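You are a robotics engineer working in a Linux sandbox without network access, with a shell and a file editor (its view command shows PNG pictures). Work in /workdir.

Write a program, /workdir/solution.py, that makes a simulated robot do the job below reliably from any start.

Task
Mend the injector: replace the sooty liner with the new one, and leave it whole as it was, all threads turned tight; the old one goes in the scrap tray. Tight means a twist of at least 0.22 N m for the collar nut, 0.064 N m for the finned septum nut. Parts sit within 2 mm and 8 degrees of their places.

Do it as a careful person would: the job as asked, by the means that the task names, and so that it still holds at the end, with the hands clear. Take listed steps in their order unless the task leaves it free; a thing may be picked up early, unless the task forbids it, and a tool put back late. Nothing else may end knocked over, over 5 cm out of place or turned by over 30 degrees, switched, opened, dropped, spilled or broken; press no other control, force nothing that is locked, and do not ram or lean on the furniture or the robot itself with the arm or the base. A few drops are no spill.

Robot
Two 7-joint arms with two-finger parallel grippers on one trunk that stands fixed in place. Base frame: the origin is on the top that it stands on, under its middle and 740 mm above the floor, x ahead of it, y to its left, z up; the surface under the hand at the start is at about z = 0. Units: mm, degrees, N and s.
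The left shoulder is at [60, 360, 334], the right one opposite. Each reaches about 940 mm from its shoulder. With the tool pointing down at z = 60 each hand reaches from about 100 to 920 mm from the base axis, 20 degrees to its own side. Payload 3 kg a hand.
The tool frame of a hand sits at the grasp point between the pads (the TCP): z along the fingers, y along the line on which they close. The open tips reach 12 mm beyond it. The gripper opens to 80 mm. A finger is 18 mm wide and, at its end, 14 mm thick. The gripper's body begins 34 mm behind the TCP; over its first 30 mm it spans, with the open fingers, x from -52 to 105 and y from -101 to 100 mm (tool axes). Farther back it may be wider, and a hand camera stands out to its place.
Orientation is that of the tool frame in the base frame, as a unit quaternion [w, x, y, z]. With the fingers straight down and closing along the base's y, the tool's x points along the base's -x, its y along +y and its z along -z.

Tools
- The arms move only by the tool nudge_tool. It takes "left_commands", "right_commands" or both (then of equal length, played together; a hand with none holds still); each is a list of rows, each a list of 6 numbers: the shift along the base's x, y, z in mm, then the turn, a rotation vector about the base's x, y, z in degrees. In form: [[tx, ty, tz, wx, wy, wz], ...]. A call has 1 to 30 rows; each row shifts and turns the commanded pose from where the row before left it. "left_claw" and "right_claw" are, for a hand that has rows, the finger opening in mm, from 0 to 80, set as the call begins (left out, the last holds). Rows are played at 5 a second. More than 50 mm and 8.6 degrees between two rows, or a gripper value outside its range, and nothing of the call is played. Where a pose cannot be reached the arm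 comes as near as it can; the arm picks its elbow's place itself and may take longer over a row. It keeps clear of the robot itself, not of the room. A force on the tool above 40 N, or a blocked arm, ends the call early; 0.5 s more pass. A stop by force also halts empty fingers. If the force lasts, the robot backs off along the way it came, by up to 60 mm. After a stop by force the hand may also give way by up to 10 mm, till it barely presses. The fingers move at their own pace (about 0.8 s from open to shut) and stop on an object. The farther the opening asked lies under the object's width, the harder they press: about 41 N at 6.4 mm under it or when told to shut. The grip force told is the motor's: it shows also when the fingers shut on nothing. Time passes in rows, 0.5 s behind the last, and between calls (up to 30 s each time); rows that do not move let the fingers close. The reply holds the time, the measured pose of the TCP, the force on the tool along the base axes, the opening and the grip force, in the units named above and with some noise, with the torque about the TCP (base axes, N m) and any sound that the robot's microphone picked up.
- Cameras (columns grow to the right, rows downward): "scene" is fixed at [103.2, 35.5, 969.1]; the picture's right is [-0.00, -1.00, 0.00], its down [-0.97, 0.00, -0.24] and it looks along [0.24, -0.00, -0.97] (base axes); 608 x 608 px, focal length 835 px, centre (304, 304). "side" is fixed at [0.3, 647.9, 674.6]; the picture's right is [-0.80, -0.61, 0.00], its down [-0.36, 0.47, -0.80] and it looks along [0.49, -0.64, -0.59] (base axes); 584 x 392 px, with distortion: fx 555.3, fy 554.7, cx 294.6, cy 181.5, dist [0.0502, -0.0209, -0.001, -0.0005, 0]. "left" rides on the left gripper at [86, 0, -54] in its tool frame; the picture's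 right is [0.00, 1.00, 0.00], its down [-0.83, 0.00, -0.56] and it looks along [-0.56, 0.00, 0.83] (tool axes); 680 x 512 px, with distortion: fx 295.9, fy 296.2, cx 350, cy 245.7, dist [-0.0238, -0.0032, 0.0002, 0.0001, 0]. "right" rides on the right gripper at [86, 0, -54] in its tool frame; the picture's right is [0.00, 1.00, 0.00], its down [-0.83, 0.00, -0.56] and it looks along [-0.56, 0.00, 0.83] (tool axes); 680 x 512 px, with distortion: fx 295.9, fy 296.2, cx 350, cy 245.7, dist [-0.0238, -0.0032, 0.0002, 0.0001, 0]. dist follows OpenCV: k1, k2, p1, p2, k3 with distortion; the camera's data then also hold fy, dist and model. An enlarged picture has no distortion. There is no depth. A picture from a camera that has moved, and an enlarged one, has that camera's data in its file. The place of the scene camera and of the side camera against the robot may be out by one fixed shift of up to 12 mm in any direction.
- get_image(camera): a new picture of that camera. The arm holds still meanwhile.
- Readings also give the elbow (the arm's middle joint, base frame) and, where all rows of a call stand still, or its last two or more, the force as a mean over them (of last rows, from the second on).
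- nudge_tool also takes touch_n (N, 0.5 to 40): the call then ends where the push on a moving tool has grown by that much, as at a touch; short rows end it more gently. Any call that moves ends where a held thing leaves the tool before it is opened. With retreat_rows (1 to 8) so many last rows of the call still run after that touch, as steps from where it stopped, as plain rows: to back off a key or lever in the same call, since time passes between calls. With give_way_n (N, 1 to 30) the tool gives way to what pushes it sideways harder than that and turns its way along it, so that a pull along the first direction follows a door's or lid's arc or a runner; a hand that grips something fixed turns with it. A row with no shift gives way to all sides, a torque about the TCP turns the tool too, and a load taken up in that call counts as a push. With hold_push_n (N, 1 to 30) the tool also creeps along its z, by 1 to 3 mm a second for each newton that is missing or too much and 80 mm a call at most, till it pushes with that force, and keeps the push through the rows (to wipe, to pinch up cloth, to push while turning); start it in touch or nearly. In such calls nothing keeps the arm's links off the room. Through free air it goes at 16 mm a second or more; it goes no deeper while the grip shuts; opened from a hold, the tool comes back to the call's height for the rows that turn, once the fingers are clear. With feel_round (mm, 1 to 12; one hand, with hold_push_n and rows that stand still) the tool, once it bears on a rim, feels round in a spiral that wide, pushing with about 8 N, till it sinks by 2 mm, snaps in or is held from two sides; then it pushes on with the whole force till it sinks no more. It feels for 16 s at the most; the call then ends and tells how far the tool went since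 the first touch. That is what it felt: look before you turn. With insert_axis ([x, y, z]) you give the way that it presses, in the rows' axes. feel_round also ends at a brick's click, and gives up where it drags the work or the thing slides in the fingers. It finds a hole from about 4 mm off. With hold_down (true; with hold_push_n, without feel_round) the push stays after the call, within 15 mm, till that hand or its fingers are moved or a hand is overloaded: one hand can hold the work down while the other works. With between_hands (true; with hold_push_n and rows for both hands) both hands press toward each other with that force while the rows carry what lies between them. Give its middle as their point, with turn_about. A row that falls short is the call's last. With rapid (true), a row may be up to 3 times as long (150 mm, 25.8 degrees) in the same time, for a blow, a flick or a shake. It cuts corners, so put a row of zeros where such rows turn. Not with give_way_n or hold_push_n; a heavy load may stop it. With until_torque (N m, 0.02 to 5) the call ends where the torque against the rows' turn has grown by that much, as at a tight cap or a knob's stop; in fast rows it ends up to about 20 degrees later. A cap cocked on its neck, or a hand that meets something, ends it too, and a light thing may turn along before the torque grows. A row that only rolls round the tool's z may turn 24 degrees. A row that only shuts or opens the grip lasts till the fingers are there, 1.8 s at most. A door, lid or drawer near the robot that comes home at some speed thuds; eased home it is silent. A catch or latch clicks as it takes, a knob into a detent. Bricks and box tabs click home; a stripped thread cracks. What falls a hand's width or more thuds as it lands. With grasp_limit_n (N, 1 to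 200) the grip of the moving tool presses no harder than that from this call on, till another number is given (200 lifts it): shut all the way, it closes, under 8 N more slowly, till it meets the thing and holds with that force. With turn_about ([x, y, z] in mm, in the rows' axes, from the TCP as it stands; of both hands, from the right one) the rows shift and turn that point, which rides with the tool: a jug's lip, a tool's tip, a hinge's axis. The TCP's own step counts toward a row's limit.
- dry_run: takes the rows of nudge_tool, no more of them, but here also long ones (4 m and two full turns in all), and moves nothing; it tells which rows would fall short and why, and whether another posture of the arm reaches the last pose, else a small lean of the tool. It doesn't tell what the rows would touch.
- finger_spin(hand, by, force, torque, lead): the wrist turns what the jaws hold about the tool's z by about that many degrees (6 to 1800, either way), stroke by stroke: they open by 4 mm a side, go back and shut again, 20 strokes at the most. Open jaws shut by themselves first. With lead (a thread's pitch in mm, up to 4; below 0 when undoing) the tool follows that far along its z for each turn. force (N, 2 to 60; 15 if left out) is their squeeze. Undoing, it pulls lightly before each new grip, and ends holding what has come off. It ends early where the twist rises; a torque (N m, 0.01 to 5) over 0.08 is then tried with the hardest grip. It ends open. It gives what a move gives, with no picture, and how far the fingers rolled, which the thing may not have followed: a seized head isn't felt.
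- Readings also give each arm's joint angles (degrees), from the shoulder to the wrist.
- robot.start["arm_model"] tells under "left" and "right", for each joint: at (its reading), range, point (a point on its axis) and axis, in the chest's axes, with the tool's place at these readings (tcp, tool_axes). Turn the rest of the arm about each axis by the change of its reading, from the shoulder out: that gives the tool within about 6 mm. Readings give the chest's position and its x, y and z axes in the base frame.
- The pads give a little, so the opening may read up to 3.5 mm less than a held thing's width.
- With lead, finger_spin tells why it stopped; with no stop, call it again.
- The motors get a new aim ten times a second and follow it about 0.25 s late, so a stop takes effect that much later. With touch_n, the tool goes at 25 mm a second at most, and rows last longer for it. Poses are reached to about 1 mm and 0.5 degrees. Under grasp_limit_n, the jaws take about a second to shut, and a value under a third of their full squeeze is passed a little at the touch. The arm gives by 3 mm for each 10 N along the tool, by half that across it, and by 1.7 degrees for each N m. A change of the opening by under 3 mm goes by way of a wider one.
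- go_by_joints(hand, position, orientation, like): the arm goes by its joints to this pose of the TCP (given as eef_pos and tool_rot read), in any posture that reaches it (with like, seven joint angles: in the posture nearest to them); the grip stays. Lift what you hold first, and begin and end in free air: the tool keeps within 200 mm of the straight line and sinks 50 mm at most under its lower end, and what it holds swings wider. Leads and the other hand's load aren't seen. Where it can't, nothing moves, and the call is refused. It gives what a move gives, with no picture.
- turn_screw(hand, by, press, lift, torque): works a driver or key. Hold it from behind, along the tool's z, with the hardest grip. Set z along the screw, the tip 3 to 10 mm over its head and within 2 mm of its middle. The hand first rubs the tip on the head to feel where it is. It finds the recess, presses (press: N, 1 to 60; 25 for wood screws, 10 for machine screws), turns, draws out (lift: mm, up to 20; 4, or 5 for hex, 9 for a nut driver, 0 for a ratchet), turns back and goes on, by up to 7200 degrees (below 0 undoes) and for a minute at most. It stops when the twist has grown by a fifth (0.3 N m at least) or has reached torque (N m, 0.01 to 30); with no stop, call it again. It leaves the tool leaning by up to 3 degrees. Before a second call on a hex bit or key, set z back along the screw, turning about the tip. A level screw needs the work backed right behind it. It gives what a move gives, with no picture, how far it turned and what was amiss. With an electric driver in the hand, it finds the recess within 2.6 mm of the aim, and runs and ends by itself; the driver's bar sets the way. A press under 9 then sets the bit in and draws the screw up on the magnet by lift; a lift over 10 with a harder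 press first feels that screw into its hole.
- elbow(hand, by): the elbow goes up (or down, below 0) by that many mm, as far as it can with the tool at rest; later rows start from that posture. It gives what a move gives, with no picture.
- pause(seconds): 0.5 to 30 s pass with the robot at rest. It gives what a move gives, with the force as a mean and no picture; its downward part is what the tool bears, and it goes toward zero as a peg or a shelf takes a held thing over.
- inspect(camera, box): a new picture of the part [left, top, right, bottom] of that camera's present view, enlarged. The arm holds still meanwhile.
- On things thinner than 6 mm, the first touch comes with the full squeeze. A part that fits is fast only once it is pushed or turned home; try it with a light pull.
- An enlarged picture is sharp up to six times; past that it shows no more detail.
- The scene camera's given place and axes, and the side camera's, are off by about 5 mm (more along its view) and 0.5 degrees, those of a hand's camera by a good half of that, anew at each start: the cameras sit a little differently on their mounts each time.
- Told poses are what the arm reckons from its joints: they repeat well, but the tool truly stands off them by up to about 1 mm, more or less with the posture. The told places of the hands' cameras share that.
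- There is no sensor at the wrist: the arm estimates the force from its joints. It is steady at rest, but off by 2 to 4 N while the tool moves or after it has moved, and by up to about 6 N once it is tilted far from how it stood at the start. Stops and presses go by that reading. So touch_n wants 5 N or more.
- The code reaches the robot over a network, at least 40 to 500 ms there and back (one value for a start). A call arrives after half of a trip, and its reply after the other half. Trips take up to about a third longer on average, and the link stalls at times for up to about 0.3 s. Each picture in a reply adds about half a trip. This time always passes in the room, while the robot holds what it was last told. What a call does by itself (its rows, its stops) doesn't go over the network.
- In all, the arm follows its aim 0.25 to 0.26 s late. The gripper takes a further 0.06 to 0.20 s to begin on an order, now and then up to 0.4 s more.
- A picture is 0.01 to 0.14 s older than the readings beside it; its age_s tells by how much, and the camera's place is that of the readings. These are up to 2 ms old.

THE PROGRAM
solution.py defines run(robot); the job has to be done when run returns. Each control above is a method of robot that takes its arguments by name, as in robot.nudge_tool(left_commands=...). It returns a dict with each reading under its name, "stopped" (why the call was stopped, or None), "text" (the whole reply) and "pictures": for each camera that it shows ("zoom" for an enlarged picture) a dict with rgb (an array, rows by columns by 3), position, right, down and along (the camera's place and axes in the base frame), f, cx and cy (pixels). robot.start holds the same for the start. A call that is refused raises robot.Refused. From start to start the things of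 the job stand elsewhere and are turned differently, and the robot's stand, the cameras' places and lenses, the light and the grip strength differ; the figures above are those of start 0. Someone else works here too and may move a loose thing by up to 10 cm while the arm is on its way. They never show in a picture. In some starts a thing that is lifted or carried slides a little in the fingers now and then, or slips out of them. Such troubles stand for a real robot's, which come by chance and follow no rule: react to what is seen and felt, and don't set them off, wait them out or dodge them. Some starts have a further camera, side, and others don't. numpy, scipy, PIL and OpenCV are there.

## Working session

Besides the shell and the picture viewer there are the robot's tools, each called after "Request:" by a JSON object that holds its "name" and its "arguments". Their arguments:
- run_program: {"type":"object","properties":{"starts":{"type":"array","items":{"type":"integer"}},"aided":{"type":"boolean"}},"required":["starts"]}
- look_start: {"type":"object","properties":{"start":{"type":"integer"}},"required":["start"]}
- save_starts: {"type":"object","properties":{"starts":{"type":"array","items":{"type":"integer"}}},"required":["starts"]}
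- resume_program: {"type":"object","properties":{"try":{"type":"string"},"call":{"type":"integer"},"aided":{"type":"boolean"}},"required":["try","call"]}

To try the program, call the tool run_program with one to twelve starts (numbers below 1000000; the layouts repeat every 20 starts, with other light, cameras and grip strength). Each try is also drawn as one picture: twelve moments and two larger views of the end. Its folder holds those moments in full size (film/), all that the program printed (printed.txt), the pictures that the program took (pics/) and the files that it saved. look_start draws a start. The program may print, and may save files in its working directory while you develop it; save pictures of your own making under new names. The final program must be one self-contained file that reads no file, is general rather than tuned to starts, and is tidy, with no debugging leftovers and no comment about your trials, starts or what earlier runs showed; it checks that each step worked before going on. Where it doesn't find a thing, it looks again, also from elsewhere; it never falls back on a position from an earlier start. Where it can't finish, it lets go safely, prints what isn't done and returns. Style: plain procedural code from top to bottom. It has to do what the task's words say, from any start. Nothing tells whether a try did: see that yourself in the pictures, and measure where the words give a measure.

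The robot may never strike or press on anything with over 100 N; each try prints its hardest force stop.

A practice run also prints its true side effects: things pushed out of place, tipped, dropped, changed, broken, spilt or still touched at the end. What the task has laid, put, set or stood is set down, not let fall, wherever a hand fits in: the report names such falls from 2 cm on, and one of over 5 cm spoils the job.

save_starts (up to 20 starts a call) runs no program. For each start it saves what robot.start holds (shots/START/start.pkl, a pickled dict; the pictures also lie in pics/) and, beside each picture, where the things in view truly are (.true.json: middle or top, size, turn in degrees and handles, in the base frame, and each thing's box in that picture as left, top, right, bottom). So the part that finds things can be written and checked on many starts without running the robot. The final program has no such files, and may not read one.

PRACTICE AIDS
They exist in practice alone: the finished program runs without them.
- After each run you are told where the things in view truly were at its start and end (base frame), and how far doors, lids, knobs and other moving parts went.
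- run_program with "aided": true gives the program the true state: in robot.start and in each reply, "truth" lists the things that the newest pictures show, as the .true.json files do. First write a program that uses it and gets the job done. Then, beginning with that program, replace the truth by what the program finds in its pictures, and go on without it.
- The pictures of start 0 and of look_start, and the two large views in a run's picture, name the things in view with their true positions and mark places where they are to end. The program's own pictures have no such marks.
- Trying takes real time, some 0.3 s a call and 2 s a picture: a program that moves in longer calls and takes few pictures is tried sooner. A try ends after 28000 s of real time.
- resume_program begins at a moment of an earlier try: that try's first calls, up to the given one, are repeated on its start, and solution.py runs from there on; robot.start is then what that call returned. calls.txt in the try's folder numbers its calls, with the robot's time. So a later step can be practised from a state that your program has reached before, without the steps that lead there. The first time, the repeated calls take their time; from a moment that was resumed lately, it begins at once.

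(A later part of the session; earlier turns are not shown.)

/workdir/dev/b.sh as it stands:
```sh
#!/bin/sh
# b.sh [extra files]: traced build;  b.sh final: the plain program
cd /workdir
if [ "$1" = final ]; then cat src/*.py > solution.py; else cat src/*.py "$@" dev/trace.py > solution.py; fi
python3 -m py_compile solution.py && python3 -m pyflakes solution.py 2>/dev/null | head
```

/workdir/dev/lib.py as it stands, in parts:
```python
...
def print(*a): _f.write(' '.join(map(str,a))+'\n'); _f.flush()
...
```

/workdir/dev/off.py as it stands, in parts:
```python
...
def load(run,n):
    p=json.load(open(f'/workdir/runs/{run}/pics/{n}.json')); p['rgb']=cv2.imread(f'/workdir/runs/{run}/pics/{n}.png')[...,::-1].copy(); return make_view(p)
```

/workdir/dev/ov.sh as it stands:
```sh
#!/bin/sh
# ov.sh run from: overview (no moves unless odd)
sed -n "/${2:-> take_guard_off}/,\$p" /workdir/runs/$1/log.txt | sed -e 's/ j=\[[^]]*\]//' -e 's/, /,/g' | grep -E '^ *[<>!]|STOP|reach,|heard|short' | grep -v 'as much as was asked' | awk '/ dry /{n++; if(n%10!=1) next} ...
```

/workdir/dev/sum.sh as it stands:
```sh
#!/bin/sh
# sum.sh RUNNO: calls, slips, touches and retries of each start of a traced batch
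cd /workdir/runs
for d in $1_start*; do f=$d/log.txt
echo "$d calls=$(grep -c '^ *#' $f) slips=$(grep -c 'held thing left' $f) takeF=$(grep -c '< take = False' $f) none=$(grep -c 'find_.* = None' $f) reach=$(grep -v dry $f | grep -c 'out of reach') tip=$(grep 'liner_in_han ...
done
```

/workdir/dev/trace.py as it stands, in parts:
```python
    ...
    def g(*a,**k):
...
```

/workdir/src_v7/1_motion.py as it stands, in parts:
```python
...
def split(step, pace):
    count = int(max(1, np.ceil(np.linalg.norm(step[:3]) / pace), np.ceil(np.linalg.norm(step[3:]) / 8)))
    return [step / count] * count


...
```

Request:
{"name": "run_program", "arguments": {"starts": [1007,760,761,762,763,764,765,766,767,768,769,770]}}

```text
start 1007: the program ran to its end; ended at 362 s after 244 calls; force stops 0; side effects: none; picture: runs/059_start1007/film.png
truly, at the start (base frame, mm): injector base middle [327.0, 116.0, 42.0], turned -118.0 degrees; liner middle [304.0, 278.0, 47.0], turned -88.0 degrees; finned septum nut middle [327.0, 116.0, 123.0], turned -118.0 degrees; heat guard middle [327.0, 116.0, 77.0], turned -118.0 degrees; scrap tray top [287.0, -90.0, 4.0], turned -80.0 degrees; green wipes box middle [580.0, 485.0, 40.0], turned -82.0 degrees; injector leaflet middle [555.0, 99.0, 133.0], turned -95.0 degrees; new liner stand middle [296.0, 278.0, 21.0], turned -88.0 degrees; purple glove carton middle [580.0, -285.0, 35.0], turned -96.0 degrees; scrap tray middle [287.0, -90.0, 11.0], turned -80.0 degrees
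truly, at the end (base frame, mm): injector base middle [327.0, 116.0, 42.0], turned -118.0 degrees; liner middle [327.0, 116.0, 61.0], turned -96.0 degrees; collar nut middle [327.0, 116.0, 83.0], turned -110.0 degrees; finned septum nut middle [327.0, 116.0, 123.0], turned -118.0 degrees; heat guard middle [327.0, 116.0, 77.0], turned -118.0 degrees; sooty liner middle [290.0, -87.0, 8.0], turned 8.0 degrees; scrap tray top [288.0, -91.0, 4.0], turned -80.0 degrees; green wipes box middle [580.0, 485.0, 40.0], turned -82.0 degrees; purple glove carton middle [580.0, -285.0, 35.0], turned -96.0 degrees
The injector is mended.

start 760: the program ran to its end; ended at 416 s after 244 calls; force stops 0; side effects: none; picture: runs/059_start760/film.png
truly, at the start (base frame, mm): injector base middle [385.0, 111.0, 42.0], turned -110.0 degrees; liner middle [348.0, 290.0, 47.0], turned -90.0 degrees; injector head middle [385.0, 111.0, 102.0], turned -110.0 degrees; collar nut middle [385.0, 111.0, 83.0], turned -110.0 degrees; finned septum nut middle [385.0, 111.0, 123.0], turned -110.0 degrees; heat guard middle [385.0, 111.0, 77.0], turned -110.0 degrees; scrap tray top [327.0, -129.0, 4.0], turned -74.0 degrees; purple glove carton middle [630.0, -285.0, 35.0], turned -96.0 degrees; injector leaflet middle [601.0, 98.0, 133.0], turned -83.0 degrees; new liner stand middle [340.0, 290.0, 21.0], turned -90.0 degrees; green wipes box middle [630.0, 485.0, 40.0], turned -82.0 degrees
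truly, at the end (base frame, mm): injector base middle [385.0, 111.0, 42.0], turned -111.0 degrees; liner middle [385.0, 111.0, 61.0], turned -100.0 degrees; injector head middle [386.0, 111.0, 102.0], turned -112.0 degrees; collar nut middle [385.0, 111.0, 83.0], turned -107.0 degrees; finned septum nut middle [386.0, 111.0, 123.0], turned -112.0 degrees; heat guard middle [385.0, 111.0, 77.0], turned -111.0 degrees; sooty liner middle [325.0, -125.0, 8.0], turned -69.0 degrees; scrap tray top [328.0, -131.0, 4.0], turned -74.0 degrees; green wipes box middle [630.0, 485.0, 40.0], turned -82.0 degrees
The injector is mended.

start 761: the program ran to its end; ended at 617 s after 421 calls; force stops 0; side effects: none; picture: runs/059_start761/film.png
truly, at the start (base frame, mm): injector base middle [240.0, 44.0, 42.0], turned -70.0 degrees; liner middle [331.0, 220.0, 47.0], turned -88.0 degrees; collar nut middle [240.0, 44.0, 83.0], turned -70.0 degrees; finned septum nut middle [240.0, 44.0, 123.0], turned -70.0 degrees; heat guard middle [240.0, 44.0, 77.0], turned -70.0 degrees; scrap tray top [322.0, -175.0, 4.0], turned -122.0 degrees; green wipes box middle [630.0, 435.0, 40.0], turned -82.0 degrees; injector leaflet middle [593.0, 50.0, 133.0], turned -101.0 degrees; purple glove carton middle [630.0, -335.0, 35.0], turned -96.0 degrees; scrap tray middle [322.0, -175.0, 11.0], turned -122.0 degrees; new liner stand middle [323.0, 220.0, 21.0], turned -88.0 degrees
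truly, at the end (base frame, mm): injector base middle [240.0, 44.0, 42.0], turned -71.0 degrees; collar nut middle [240.0, 44.0, 83.0], turned -66.0 degrees; finned septum nut middle [240.0, 44.0, 123.0], turned -72.0 degrees; heat guard middle [240.0, 44.0, 77.0], turned 42.0 degrees; sooty liner middle [323.0, -171.0, 8.0], turned -33.0 degrees; scrap tray top [320.0, -178.0, 4.0], turned -122.0 degrees; purple glove carton middle [630.0, -335.0, 35.0], turned -96.0 degrees; green wipes box middle [630.0, 435.0, 40.0], turned -82.0 degrees
truly, parts that move: white mailer right inner wall turns from 90 (shut) to 0 (open) degrees: 0 at the start, 0 to 0 on the way, 0 at the end
The injector is mended.

start 762: the program ran to its end; ended at 365 s after 244 calls; force stops 0; side effects: none; picture: runs/059_start762/film.png
truly, at the start (base frame, mm): injector base middle [276.0, 74.0, 42.0], turned -116.0 degrees; liner middle [294.0, 261.0, 47.0], turned -77.0 degrees; collar nut middle [276.0, 74.0, 83.0], turned -116.0 degrees; finned septum nut middle [276.0, 74.0, 123.0], turned -116.0 degrees; heat guard middle [276.0, 74.0, 77.0], turned -116.0 degrees; scrap tray top [266.0, -115.0, 4.0], turned -101.0 degrees; purple glove carton middle [580.0, -285.0, 35.0], turned -96.0 degrees; green wipes box middle [580.0, 485.0, 40.0], turned -82.0 degrees; injector leaflet middle [571.0, 119.0, 133.0], turned -88.0 degrees; scrap tray middle [266.0, -115.0, 11.0], turned -101.0 degrees; new liner stand middle [286.0, 259.0, 21.0], turned -77.0 degrees
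truly, at the end (base frame, mm): injector base middle [276.0, 74.0, 42.0], turned -117.0 degrees; liner middle [275.0, 74.0, 61.0], turned -85.0 degrees; collar nut middle [276.0, 74.0, 83.0], turned -106.0 degrees; finned septum nut middle [275.0, 74.0, 123.0], turned -118.0 degrees; heat guard middle [276.0, 74.0, 77.0], turned -116.0 degrees; sooty liner middle [265.0, -111.0, 8.0], turned 178.0 degrees; scrap tray top [266.0, -118.0, 4.0], turned -101.0 degrees; green wipes box middle [580.0, 485.0, 40.0], turned -82.0 degrees; purple glove carton middle [580.0, -285.0, 35.0], turned -96.0 degrees
The injector is mended.

start 763: the program ran to its end; ended at 396 s after 244 calls; force stops 0; side effects: none; picture: runs/059_start763/film.png
truly, at the start (base frame, mm): injector base middle [334.0, 61.0, 42.0], turned -94.0 degrees; liner middle [229.0, 225.0, 47.0], turned -90.0 degrees; collar nut middle [334.0, 61.0, 83.0], turned -94.0 degrees; finned septum nut middle [334.0, 61.0, 123.0], turned -94.0 degrees; heat guard middle [334.0, 61.0, 77.0], turned -94.0 degrees; scrap tray top [239.0, -138.0, 4.0], turned -121.0 degrees; purple glove carton middle [530.0, -335.0, 35.0], turned -96.0 degrees; injector leaflet middle [520.0, 3.0, 133.0], turned -86.0 degrees; green wipes box middle [530.0, 435.0, 40.0], turned -82.0 degrees
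truly, at the end (base frame, mm): injector base middle [333.0, 60.0, 42.0], turned -94.0 degrees; liner middle [333.0, 61.0, 61.0], turned -108.0 degrees; collar nut middle [333.0, 60.0, 83.0], turned -84.0 degrees; finned septum nut middle [333.0, 61.0, 123.0], turned -95.0 degrees; heat guard middle [333.0, 60.0, 77.0], turned -94.0 degrees; sooty liner middle [240.0, -135.0, 8.0], turned -34.0 degrees; scrap tray top [237.0, -141.0, 4.0], turned -121.0 degrees; green wipes box middle [530.0, 435.0, 40.0], turned -82.0 degrees; purple glove carton middle [530.0, -335.0, 35.0], turned -96.0 degrees
The injector is mended.

start 764: the program ran to its end; ended at 373 s after 246 calls; force stops 0; side effects: none; picture: runs/059_start764/film.png
truly, at the start (base frame, mm): injector base middle [350.0, -13.0, 42.0], turned -65.0 degrees; liner middle [288.0, 182.0, 47.0], turned -89.0 degrees; injector head middle [350.0, -13.0, 102.0], turned -65.0 degrees; collar nut middle [350.0, -13.0, 83.0], turned -65.0 degrees; finned septum nut middle [350.0, -13.0, 123.0], turned -65.0 degrees; heat guard middle [350.0, -13.0, 77.0], turned -65.0 degrees; scrap tray top [269.0, -203.0, 4.0], turned -96.0 degrees; injector leaflet middle [569.0, 13.0, 133.0], turned -93.0 degrees; purple glove carton middle [580.0, -385.0, 35.0], turned -96.0 degrees; scrap tray middle [269.0, -203.0, 11.0], turned -96.0 degrees; green wipes box middle [580.0, 385.0, 40.0], turned -82.0 degrees
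truly, at the end (base frame, mm): injector base middle [349.0, -13.0, 42.0], turned -65.0 degrees; liner middle [349.0, -13.0, 61.0], turned -146.0 degrees; collar nut middle [349.0, -13.0, 83.0], turned -64.0 degrees; finned septum nut middle [349.0, -13.0, 123.0], turned -67.0 degrees; heat guard middle [349.0, -13.0, 77.0], turned -65.0 degrees; sooty liner middle [267.0, -202.0, 8.0], turned -7.0 degrees; scrap tray top [268.0, -206.0, 4.0], turned -96.0 degrees; purple glove carton middle [580.0, -385.0, 35.0], turned -96.0 degrees; green wipes box middle [580.0, 385.0, 40.0], turned -82.0 degrees
The injector is mended.

start 765: the program ran to its end; ended at 363 s after 244 calls; force stops 0; side effects: none; picture: runs/059_start765/film.png
truly, at the start (base frame, mm): injector base middle [332.0, -74.0, 42.0], turned -49.0 degrees; liner middle [339.0, 118.0, 47.0], turned -74.0 degrees; collar nut middle [332.0, -74.0, 83.0], turned -49.0 degrees; finned septum nut middle [332.0, -74.0, 123.0], turned -49.0 degrees; heat guard middle [332.0, -74.0, 77.0], turned -49.0 degrees; scrap tray top [348.0, -262.0, 4.0], turned -103.0 degrees; injector leaflet middle [604.0, -18.0, 133.0], turned -86.0 degrees; green wipes box middle [630.0, 335.0, 40.0], turned -82.0 degrees; purple glove carton middle [630.0, -435.0, 35.0], turned -96.0 degrees; new liner stand middle [331.0, 116.0, 21.0], turned -74.0 degrees; scrap tray middle [348.0, -262.0, 11.0], turned -103.0 degrees
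truly, at the end (base frame, mm): injector base middle [332.0, -75.0, 42.0], turned -50.0 degrees; liner middle [332.0, -75.0, 61.0], turned -87.0 degrees; collar nut middle [332.0, -75.0, 83.0], turned -35.0 degrees; finned septum nut middle [332.0, -75.0, 123.0], turned -50.0 degrees; heat guard middle [332.0, -75.0, 77.0], turned -49.0 degrees; sooty liner middle [349.0, -260.0, 8.0], turned -13.0 degrees; scrap tray top [348.0, -264.0, 4.0], turned -102.0 degrees; purple glove carton middle [630.0, -435.0, 35.0], turned -96.0 degrees
The injector is mended.

start 766: the program ran to its end; ended at 428 s after 265 calls; force stops 0; side effects: none; picture: runs/059_start766/film.png
truly, at the start (base frame, mm): injector base middle [248.0, 70.0, 42.0], turned -128.0 degrees; liner middle [198.0, 240.0, 47.0], turned -90.0 degrees; finned septum nut middle [248.0, 70.0, 123.0], turned -128.0 degrees; heat guard middle [248.0, 70.0, 77.0], turned -128.0 degrees; scrap tray top [203.0, -150.0, 4.0], turned -86.0 degrees; green wipes box middle [480.0, 435.0, 40.0], turned -82.0 degrees; purple glove carton middle [480.0, -335.0, 35.0], turned -96.0 degrees; injector leaflet middle [464.0, 57.0, 133.0], turned -87.0 degrees
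truly, at the end (base frame, mm): injector base middle [248.0, 69.0, 42.0], turned -127.0 degrees; liner middle [248.0, 69.0, 61.0], turned -167.0 degrees; collar nut middle [248.0, 69.0, 83.0], turned -106.0 degrees; finned septum nut middle [249.0, 69.0, 123.0], turned -129.0 degrees; heat guard middle [248.0, 69.0, 77.0], turned -127.0 degrees; sooty liner middle [204.0, -149.0, 8.0], turned -146.0 degrees; scrap tray top [204.0, -152.0, 4.0], turned -85.0 degrees; green wipes box middle [480.0, 435.0, 40.0], turned -82.0 degrees; purple glove carton middle [480.0, -335.0, 35.0], turned -96.0 degrees; centrifuge stop key middle [352.0, 854.0, 166.0], slid to -0.0 (shut 0.0, open 2.0)
truly, parts that move: centrifuge stop key slides from 0 (shut) to 2 (open) mm: -0 at the start, -0 to -0 on the way, -0 at the end
The injector is mended.

start 767: the program ran to its end; ended at 416 s after 244 calls; force stops 0; side effects: none; picture: runs/059_start767/film.png
truly, at the start (base frame, mm): injector base middle [327.0, 115.0, 42.0], turned -118.0 degrees; liner middle [304.0, 278.0, 47.0], turned -88.0 degrees; collar nut middle [327.0, 115.0, 83.0], turned -118.0 degrees; finned septum nut middle [327.0, 115.0, 123.0], turned -118.0 degrees; heat guard middle [327.0, 115.0, 77.0], turned -118.0 degrees; scrap tray top [287.0, -90.0, 4.0], turned -80.0 degrees; green wipes box middle [580.0, 485.0, 40.0], turned -82.0 degrees; purple glove carton middle [580.0, -285.0, 35.0], turned -96.0 degrees; injector leaflet middle [555.0, 99.0, 133.0], turned -95.0 degrees; new liner stand middle [296.0, 278.0, 21.0], turned -88.0 degrees
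truly, at the end (base frame, mm): injector base middle [327.0, 115.0, 42.0], turned -118.0 degrees; liner middle [328.0, 116.0, 61.0], turned -97.0 degrees; collar nut middle [327.0, 115.0, 83.0], turned -109.0 degrees; finned septum nut middle [328.0, 116.0, 123.0], turned -119.0 degrees; heat guard middle [327.0, 115.0, 77.0], turned -119.0 degrees; sooty liner middle [289.0, -88.0, 8.0], turned -159.0 degrees; scrap tray top [288.0, -94.0, 4.0], turned -80.0 degrees; green wipes box middle [580.0, 485.0, 40.0], turned -82.0 degrees; purple glove carton middle [580.0, -285.0, 35.0], turned -96.0 degrees
The injector is mended.

start 768: the program ran to its end; ended at 395 s after 244 calls; force stops 0; side effects: none; picture: runs/059_start768/film.png
truly, at the start (base frame, mm): injector base middle [284.0, 65.0, 42.0], turned -150.0 degrees; liner middle [353.0, 263.0, 47.0], turned -63.0 degrees; collar nut middle [284.0, 65.0, 83.0], turned -150.0 degrees; finned septum nut middle [284.0, 65.0, 123.0], turned -150.0 degrees; heat guard middle [284.0, 65.0, 77.0], turned -150.0 degrees; scrap tray top [345.0, -124.0, 4.0], turned -109.0 degrees; injector leaflet middle [621.0, 173.0, 133.0], turned -90.0 degrees; purple glove carton middle [630.0, -285.0, 35.0], turned -96.0 degrees; scrap tray middle [345.0, -124.0, 11.0], turned -109.0 degrees; green wipes box middle [630.0, 485.0, 40.0], turned -82.0 degrees
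truly, at the end (base frame, mm): injector base middle [284.0, 65.0, 42.0], turned -150.0 degrees; liner middle [283.0, 66.0, 61.0], turned -66.0 degrees; collar nut middle [284.0, 65.0, 83.0], turned -141.0 degrees; finned septum nut middle [283.0, 66.0, 123.0], turned -150.0 degrees; heat guard middle [284.0, 65.0, 77.0], turned -149.0 degrees; sooty liner middle [346.0, -124.0, 8.0], turned 162.0 degrees; scrap tray top [344.0, -126.0, 4.0], turned -109.0 degrees; green wipes box middle [630.0, 485.0, 40.0], turned -82.0 degrees
The injector is mended.

start 769: the program ran to its end; ended at 397 s after 244 calls; force stops 0; side effects: none; picture: runs/059_start769/film.png
truly, at the start (base frame, mm): injector base middle [320.0, 96.0, 42.0], turned -111.0 degrees; liner middle [335.0, 274.0, 47.0], turned -93.0 degrees; collar nut middle [320.0, 96.0, 83.0], turned -111.0 degrees; finned septum nut middle [320.0, 96.0, 123.0], turned -111.0 degrees; heat guard middle [320.0, 96.0, 77.0], turned -111.0 degrees; scrap tray top [342.0, -89.0, 4.0], turned -88.0 degrees; injector leaflet middle [591.0, 158.0, 133.0], turned -93.0 degrees; green wipes box middle [630.0, 485.0, 40.0], turned -82.0 degrees; new liner stand middle [327.0, 275.0, 21.0], turned -93.0 degrees; purple glove carton middle [630.0, -285.0, 35.0], turned -96.0 degrees
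truly, at the end (base frame, mm): injector base middle [320.0, 95.0, 42.0], turned -112.0 degrees; liner middle [320.0, 95.0, 61.0], turned -100.0 degrees; collar nut middle [320.0, 95.0, 83.0], turned -109.0 degrees; finned septum nut middle [321.0, 95.0, 123.0], turned -113.0 degrees; heat guard middle [320.0, 95.0, 77.0], turned -112.0 degrees; sooty liner middle [341.0, -85.0, 8.0], turned -7.0 degrees; scrap tray top [342.0, -92.0, 4.0], turned -88.0 degrees; green wipes box middle [630.0, 485.0, 40.0], turned -82.0 degrees
The injector is mended.

start 770: the program ran to its end; ended at 379 s after 244 calls; force stops 0; side effects: none; picture: runs/059_start770/film.png
truly, at the start (base frame, mm): injector base middle [309.0, 67.0, 42.0], turned -60.0 degrees; liner middle [298.0, 240.0, 47.0], turned -90.0 degrees; finned septum nut middle [309.0, 67.0, 123.0], turned -60.0 degrees; heat guard middle [309.0, 67.0, 77.0], turned -60.0 degrees; scrap tray top [304.0, -121.0, 4.0], turned -97.0 degrees; green wipes box middle [580.0, 435.0, 40.0], turned -82.0 degrees; injector leaflet middle [565.0, 47.0, 133.0], turned -89.0 degrees; purple glove carton middle [580.0, -335.0, 35.0], turned -96.0 degrees; new liner stand middle [290.0, 240.0, 21.0], turned -90.0 degrees; scrap tray middle [304.0, -121.0, 11.0], turned -97.0 degrees
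truly, at the end (base frame, mm): injector base middle [309.0, 67.0, 42.0], turned -60.0 degrees; liner middle [309.0, 67.0, 61.0], turned -100.0 degrees; collar nut middle [309.0, 67.0, 83.0], turned -54.0 degrees; finned septum nut middle [309.0, 67.0, 123.0], turned -60.0 degrees; heat guard middle [309.0, 67.0, 77.0], turned -60.0 degrees; sooty liner middle [305.0, -119.0, 8.0], turned -8.0 degrees; scrap tray top [304.0, -124.0, 4.0], turned -97.0 degrees; purple glove carton middle [580.0, -335.0, 35.0], turned -96.0 degrees; green wipes box middle [580.0, 435.0, 40.0], turned -82.0 degrees
The injector is mended.
```

```bash
cd /workdir; dev/sum.sh 059 | cut -c1-200; N=100 dev/ov.sh 059_start761 2>/dev/null | cut -c1-140 | head -90; grep -n "held thing left\|thud" runs/059_start761/log.txt runs/059_start766/log.txt | cut -c1-260
```

```text
059_start1007 calls=244 slips=0 takeF=0 none=0 reach=0 tip=[-0.93,0.1,76.61]  rod=0.19  spun=TT feel=96.80 97.00  The injector is mended.
059_start760 calls=244 slips=0 takeF=0 none=0 reach=0 tip=[0.2,-0.05,78.91]  rod=0.26  spun=TT feel=97.20 97.10  The injector is mended.
059_start761 calls=421 slips=3 takeF=0 none=27 reach=0 tip=[-0.68,0.25,77.39]  rod=0.30  spun=TT feel=96.20 96.20  The injector is mended.
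059_start762 calls=244 slips=0 takeF=0 none=0 reach=0 tip=[-0.48,0.85,77.08]  rod=0.31  spun=TT feel=96.80 96.80  The injector is mended.
059_start763 calls=244 slips=0 takeF=0 none=0 reach=0 tip=[0.45,0.25,77.49]  rod=0.28  spun=TT feel=96.90 96.50  The injector is mended.
059_start764 calls=246 slips=0 takeF=0 none=0 reach=0 tip=[-0.19,0.25,78.0]  rod=0.31  spun=TT feel=96.90 96.90  The injector is mended.
059_start765 calls=244 slips=0 takeF=0 none=0 reach=0 tip=[-0.31,-0.95,76.8]  rod=0.31  spun=TT feel=97.00 97.00  The injector is mended.
059_start766 calls=265 slips=0 takeF=1 none=0 reach=0 tip=[-0.98,-0.35,75.65]  rod=0.25  spun=TT feel=96.70 96.80  The injector is mended.
059_start767 calls=244 slips=0 takeF=0 none=0 reach=0 tip=[-0.75,0.7,76.12]  rod=0.30  spun=TT feel=96.80 97.00  The injector is mended.
059_start768 calls=244 slips=0 takeF=0 none=0 reach=0 tip=[-0.68,0.4,76.48]  rod=0.33  spun=TT feel=96.80 96.80  The injector is mended.
059_start769 calls=244 slips=0 takeF=0 none=0 reach=0 tip=[-0.85,0.1,75.83]  rod=0.32  spun=TT feel=96.60 96.50  The injector is mended.
059_start770 calls=244 slips=0 takeF=0 none=0 reach=0 tip=[-0.53,0.1,76.26]  rod=0.31  spun=TT feel=96.80 96.90  The injector is mended.
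> take_guard_off
 < find_plate view injector [238.0,44.0] 150 = ([240.0,44.0],111.00)
 < find_opening view nut [240.0,44.0] 131 20 = [240.79,43.32]
 > choose_spot guard
 < choose_spot = ([360.0,60.0],54.46)
 < guard_shows view [240.79,43.32] = True
 > take [240.79,43.32] 104 65.86 50 25
 < take = True
 #33 t=36.4 r [0.0,0.0,103.2,0.0] -> p=[240.1,43.1,206.5] y=65.9 F=[-0.9,0.6,-1.0] Tz=-0.1 o=50.7 g=25.4  ['heard: pop']
 > park guard [360.0,60.0] 54.46
  > set_down [360.0,60.0] 64 54.46 50 74
  < set_down = True
 < park = True
> take_head_off
 < find_plate view injector [240.0,44.0] 150 = ([241.0,44.0],111.00)
 < find_opening view nut [241.0,44.0] 131 20 = [241.04,43.61]
 > feel_nut [241.04,43.61] 65.84
 < feel_nut = 96.20
 > stroke 65.84 -70 -30 45 33
 > stroke 65.84 -72 166 16 33
 > stroke 65.84 -72 166 16 33
 > stroke 65.84 -72 166 16 33
 > stroke 65.84 -72 166 16 33
 > stroke 65.84 -72 166 16 33
 > stroke 65.84 -72 166 16 33
 < find_plate view injector [241.0,44.0] 150 = ([241.0,44.0],111.00)
 < find_opening view nut [241.0,44.0] 131 20 = [240.9,43.47]
 > choose_spot head
 < choose_spot = ([430.0,150.0],29.04)
 > take [240.9,43.47] 126 65.85 30 20
 < take = True
 > park head [430.0,150.0] 29.04
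  > set_down [430.0,150.0] 46 29.04 30 51
  < set_down = True
 < park = True
> scrap_old_liner
 < find_plate view injector [241.0,44.0] 150 = ([242.0,47.0],110.00)
 < find_patch view arr [242.0,47.0] 99 20 (15,90) = [240.88,43.66]
 > take [240.88,43.66] 99 65.86 6.30 14
 < take = True
 > lay_in_tray
  < find_plate view tray [318.76,-176.57] 150 = ([322.76,-174.57],58.00)
 < lay_in_tray = True
 > in_tray
  < find_rod view [322.76,-174.57] 50 7 = (0.30,[323.76,-168.57],60.00)
 < in_tray = True
> fit_new_liner
 > fetch_new_liner
  > choose_approach [322.76,217.43] 83.50 139.50 65.53 arr (0,-12,15,-22)
  < choose_approach = (65.53,0)
  < find_plate view stand [322.76,217.43] 150 = ([323.76,219.43],92.00)
  < find_patch view arr [323.76,219.43] 79.50 20 (6,80) = [330.27,217.01]
  < find_band view [323.76,219.43] 86.50 20 = [331.42,219.2]
  > take [331.42,219.2] 85.50 65.53 6.30 16
  < take = True
 < fetch_new_liner = True
 > put_liner_in
  < find_plate view injector [242.0,47.0] 150 = ([242.0,47.0],110.00)
  > liner_in_hand
   < hanging_tip view = (0.25,76.35)
  < liner_in_hand = [-0.68,0.25,77.39]
  < find_opening view bore [242.0,47.0] 84 20 = [240.95,43.33]
  > enter [240.9,42.61] 65.91 161.39 8
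  < enter = True
 < find_plate view injector [242.0,47.0] 150 = ([242.0,47.0],110.00)
 < find_patch view arr [242.0,47.0] 93 15 (6,80) = [240.22,41.52]
 < find_band view [242.0,47.0] 100 15 = [241.24,43.77]
> fit_head
 > fetch head 181
  > find_parked head
   < find_patch view arr [429.4,149.1] 46 130 (350,1500) = [428.29,149.07]
   < find_opening view nut [428.29,149.07] 51 25 = [428.34,148.91]
  < find_parked = [428.34,148.91]
  > choose_approach [428.34,148.91] 46 116.90 29.04 arr (0)
  < choose_approach = (29.04,0)
  > take [428.34,148.91] 46 29.04 30 20
  < take = True
 < fetch = True
 > put_head_on
  < find_plate view injector [242.0,47.0] 150 = ([242.0,47.0],110.00)
  < find_patch view arr [242.0,47.0] 93 20 (6,80) = [240.19,41.62]
  < find_band view [242.0,47.0] 100 20 = [241.17,43.89]
  > enter [241.17,43.89] 65.85 146 13
  < enter = True
 < find_plate view injector [242.0,47.0] 150 = ([240.0,46.0],111.00)
 < find_opening view nut [240.0,46.0] 131 20 = [240.62,44.1]
 > seat_keys [240.62,44.1] 65.92
  > feel_nut [240.62,44.1] 65.92
  < feel_nut = 96.20
> tighten_collar
runs/059_start761/log.txt:350:  #225 t=358.9 r [0.0, 0.0, 152.3, 0.0] -> p=[359.0, 60.7, 151.9] y=54.6 j=[26, 12, 28, 135, -11, 34, 8] F=[-0.6, 1.8, 0.0] Tz=-0.07 o=16.7 g=0.2 STOP:row 8 (right hand): the held thing left the tool; the commanded pose is now the
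runs/059_start761/log.txt:381:  #243 t=378.6 r [0.0, 0.0, 151.7, 0.0] -> p=[357.9, 62.4, 155.1] y=54.4 j=[26, 12, 29, 134, -10, 35, 7] F=[-2.1, 0.1, -0.4] Tz=0.07 o=13.9 g=0.1 STOP:row 8 (right hand): the held thing left the tool; the commanded pose is now the
runs/059_start761/log.txt:578:  #345 t=512.5 r [0.0, 0.0, 152.4, 0.0] -> p=[363.7, 56.9, 159.3] y=54.2 j=[23, 12, 30, 134, -10, 35, 7] F=[-1.6, 1.3, -0.4] Tz=-0.01 o=13.9 g=0.0 STOP:row 9 (right hand): the held thing left the tool; the commanded pose is now th
```

View /workdir/runs/059_start761/film.png

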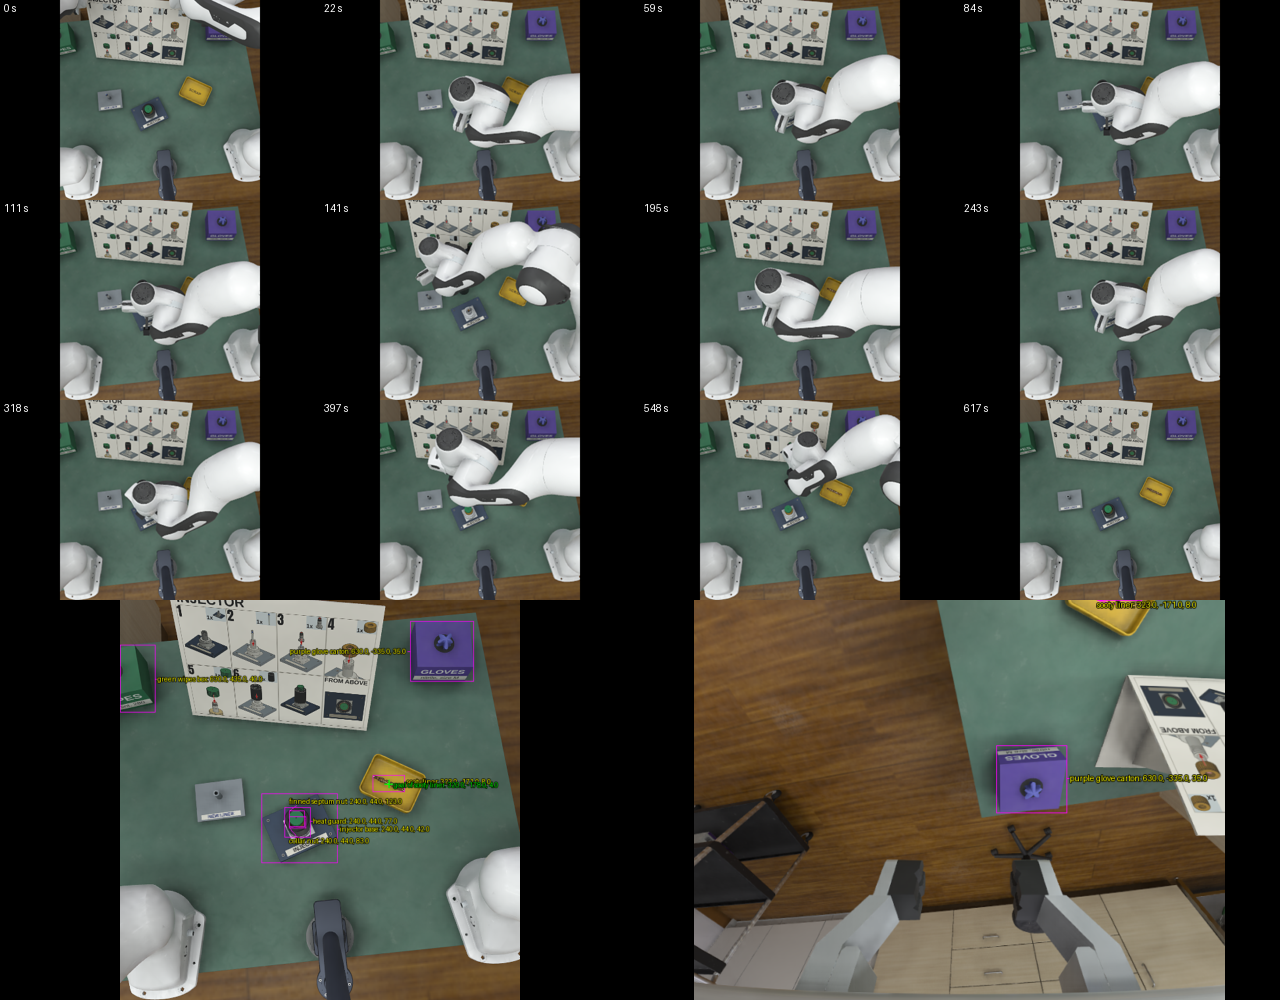

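```bash
cd /workdir; python3 - <<'EOF'
import pickle,re,cv2,numpy as np
d='runs/059_start761'
P=pickle.load(open(d+'/log.pkl','rb')); L=open(d+'/log.txt').read().split('\n')
idx=[]; inside=False
for l in L:
    if '> examine_guard' in l: inside=True
    if '< examine_guard' in l: inside=False
    m=re.search(r'#\d+ pic(\d+)',l)
    if m and inside: idx.append(int(m.group(1)))
print(idx)
sel=idx[:6]+[1,len(P)-2,len(P)-1]
ims=[cv2.resize(cv2.imdecode(P[i]['pic']['png'],1),(510,384)) for i in sel]
o=np.vstack([np.hstack(ims[i:i+3]) for i in (0,3,6)])
o=(255*(o/255.)**0.6).astype(np.uint8)
cv2.imwrite('/tmp/g.png',o)
EOF
```

```text
[47, 48, 49, 51, 52, 53, 64, 65, 66]
```

View /tmp/g.png

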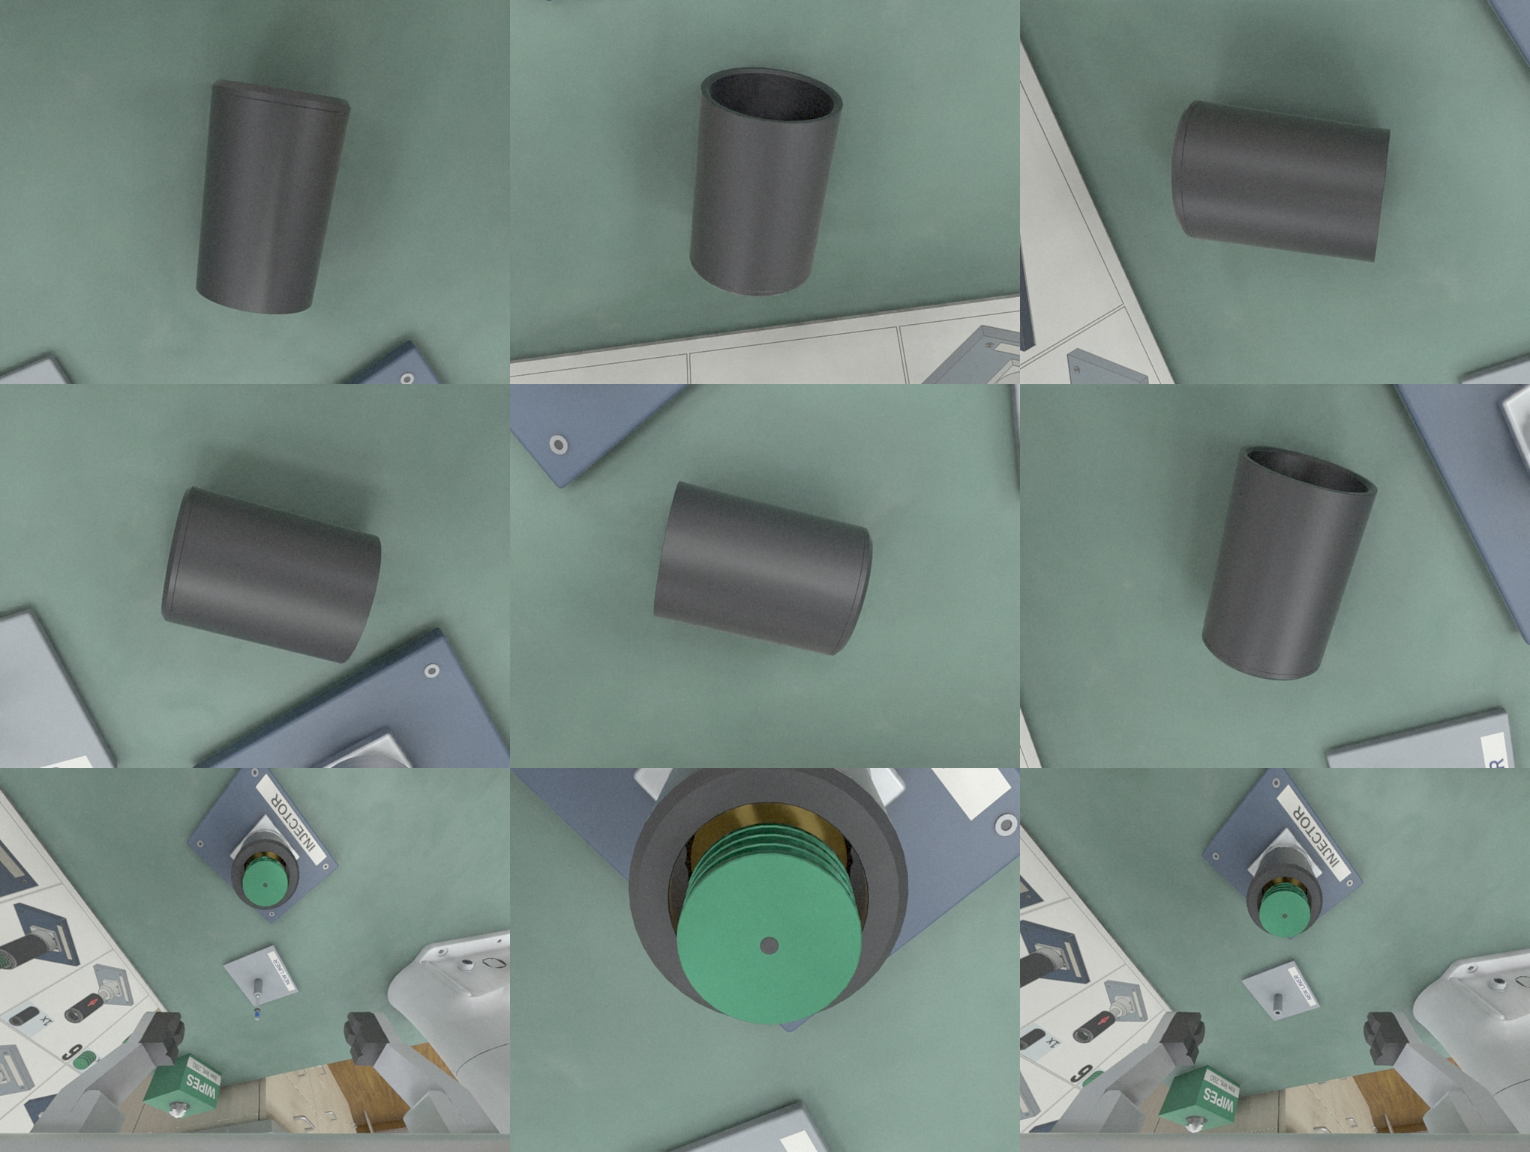

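```bash
cd /workdir; dev/b.sh final; cp solution.py final_v2.py; wc -l solution.py; grep -n "open(\|print(\|pickle\|truth\|imwrite\|sleep" solution.py; awk 'length>120' solution.py | wc -l
```

```text
1509 solution.py
840:            move_into_the_open(name, place)
1049:def move_into_the_open(name, place):
1506:        print("Stopped: %s. Not done: %s." % (trouble, ", ".join(name for name, _ in steps)))
1509:        print("The injector is mended.")
0
```

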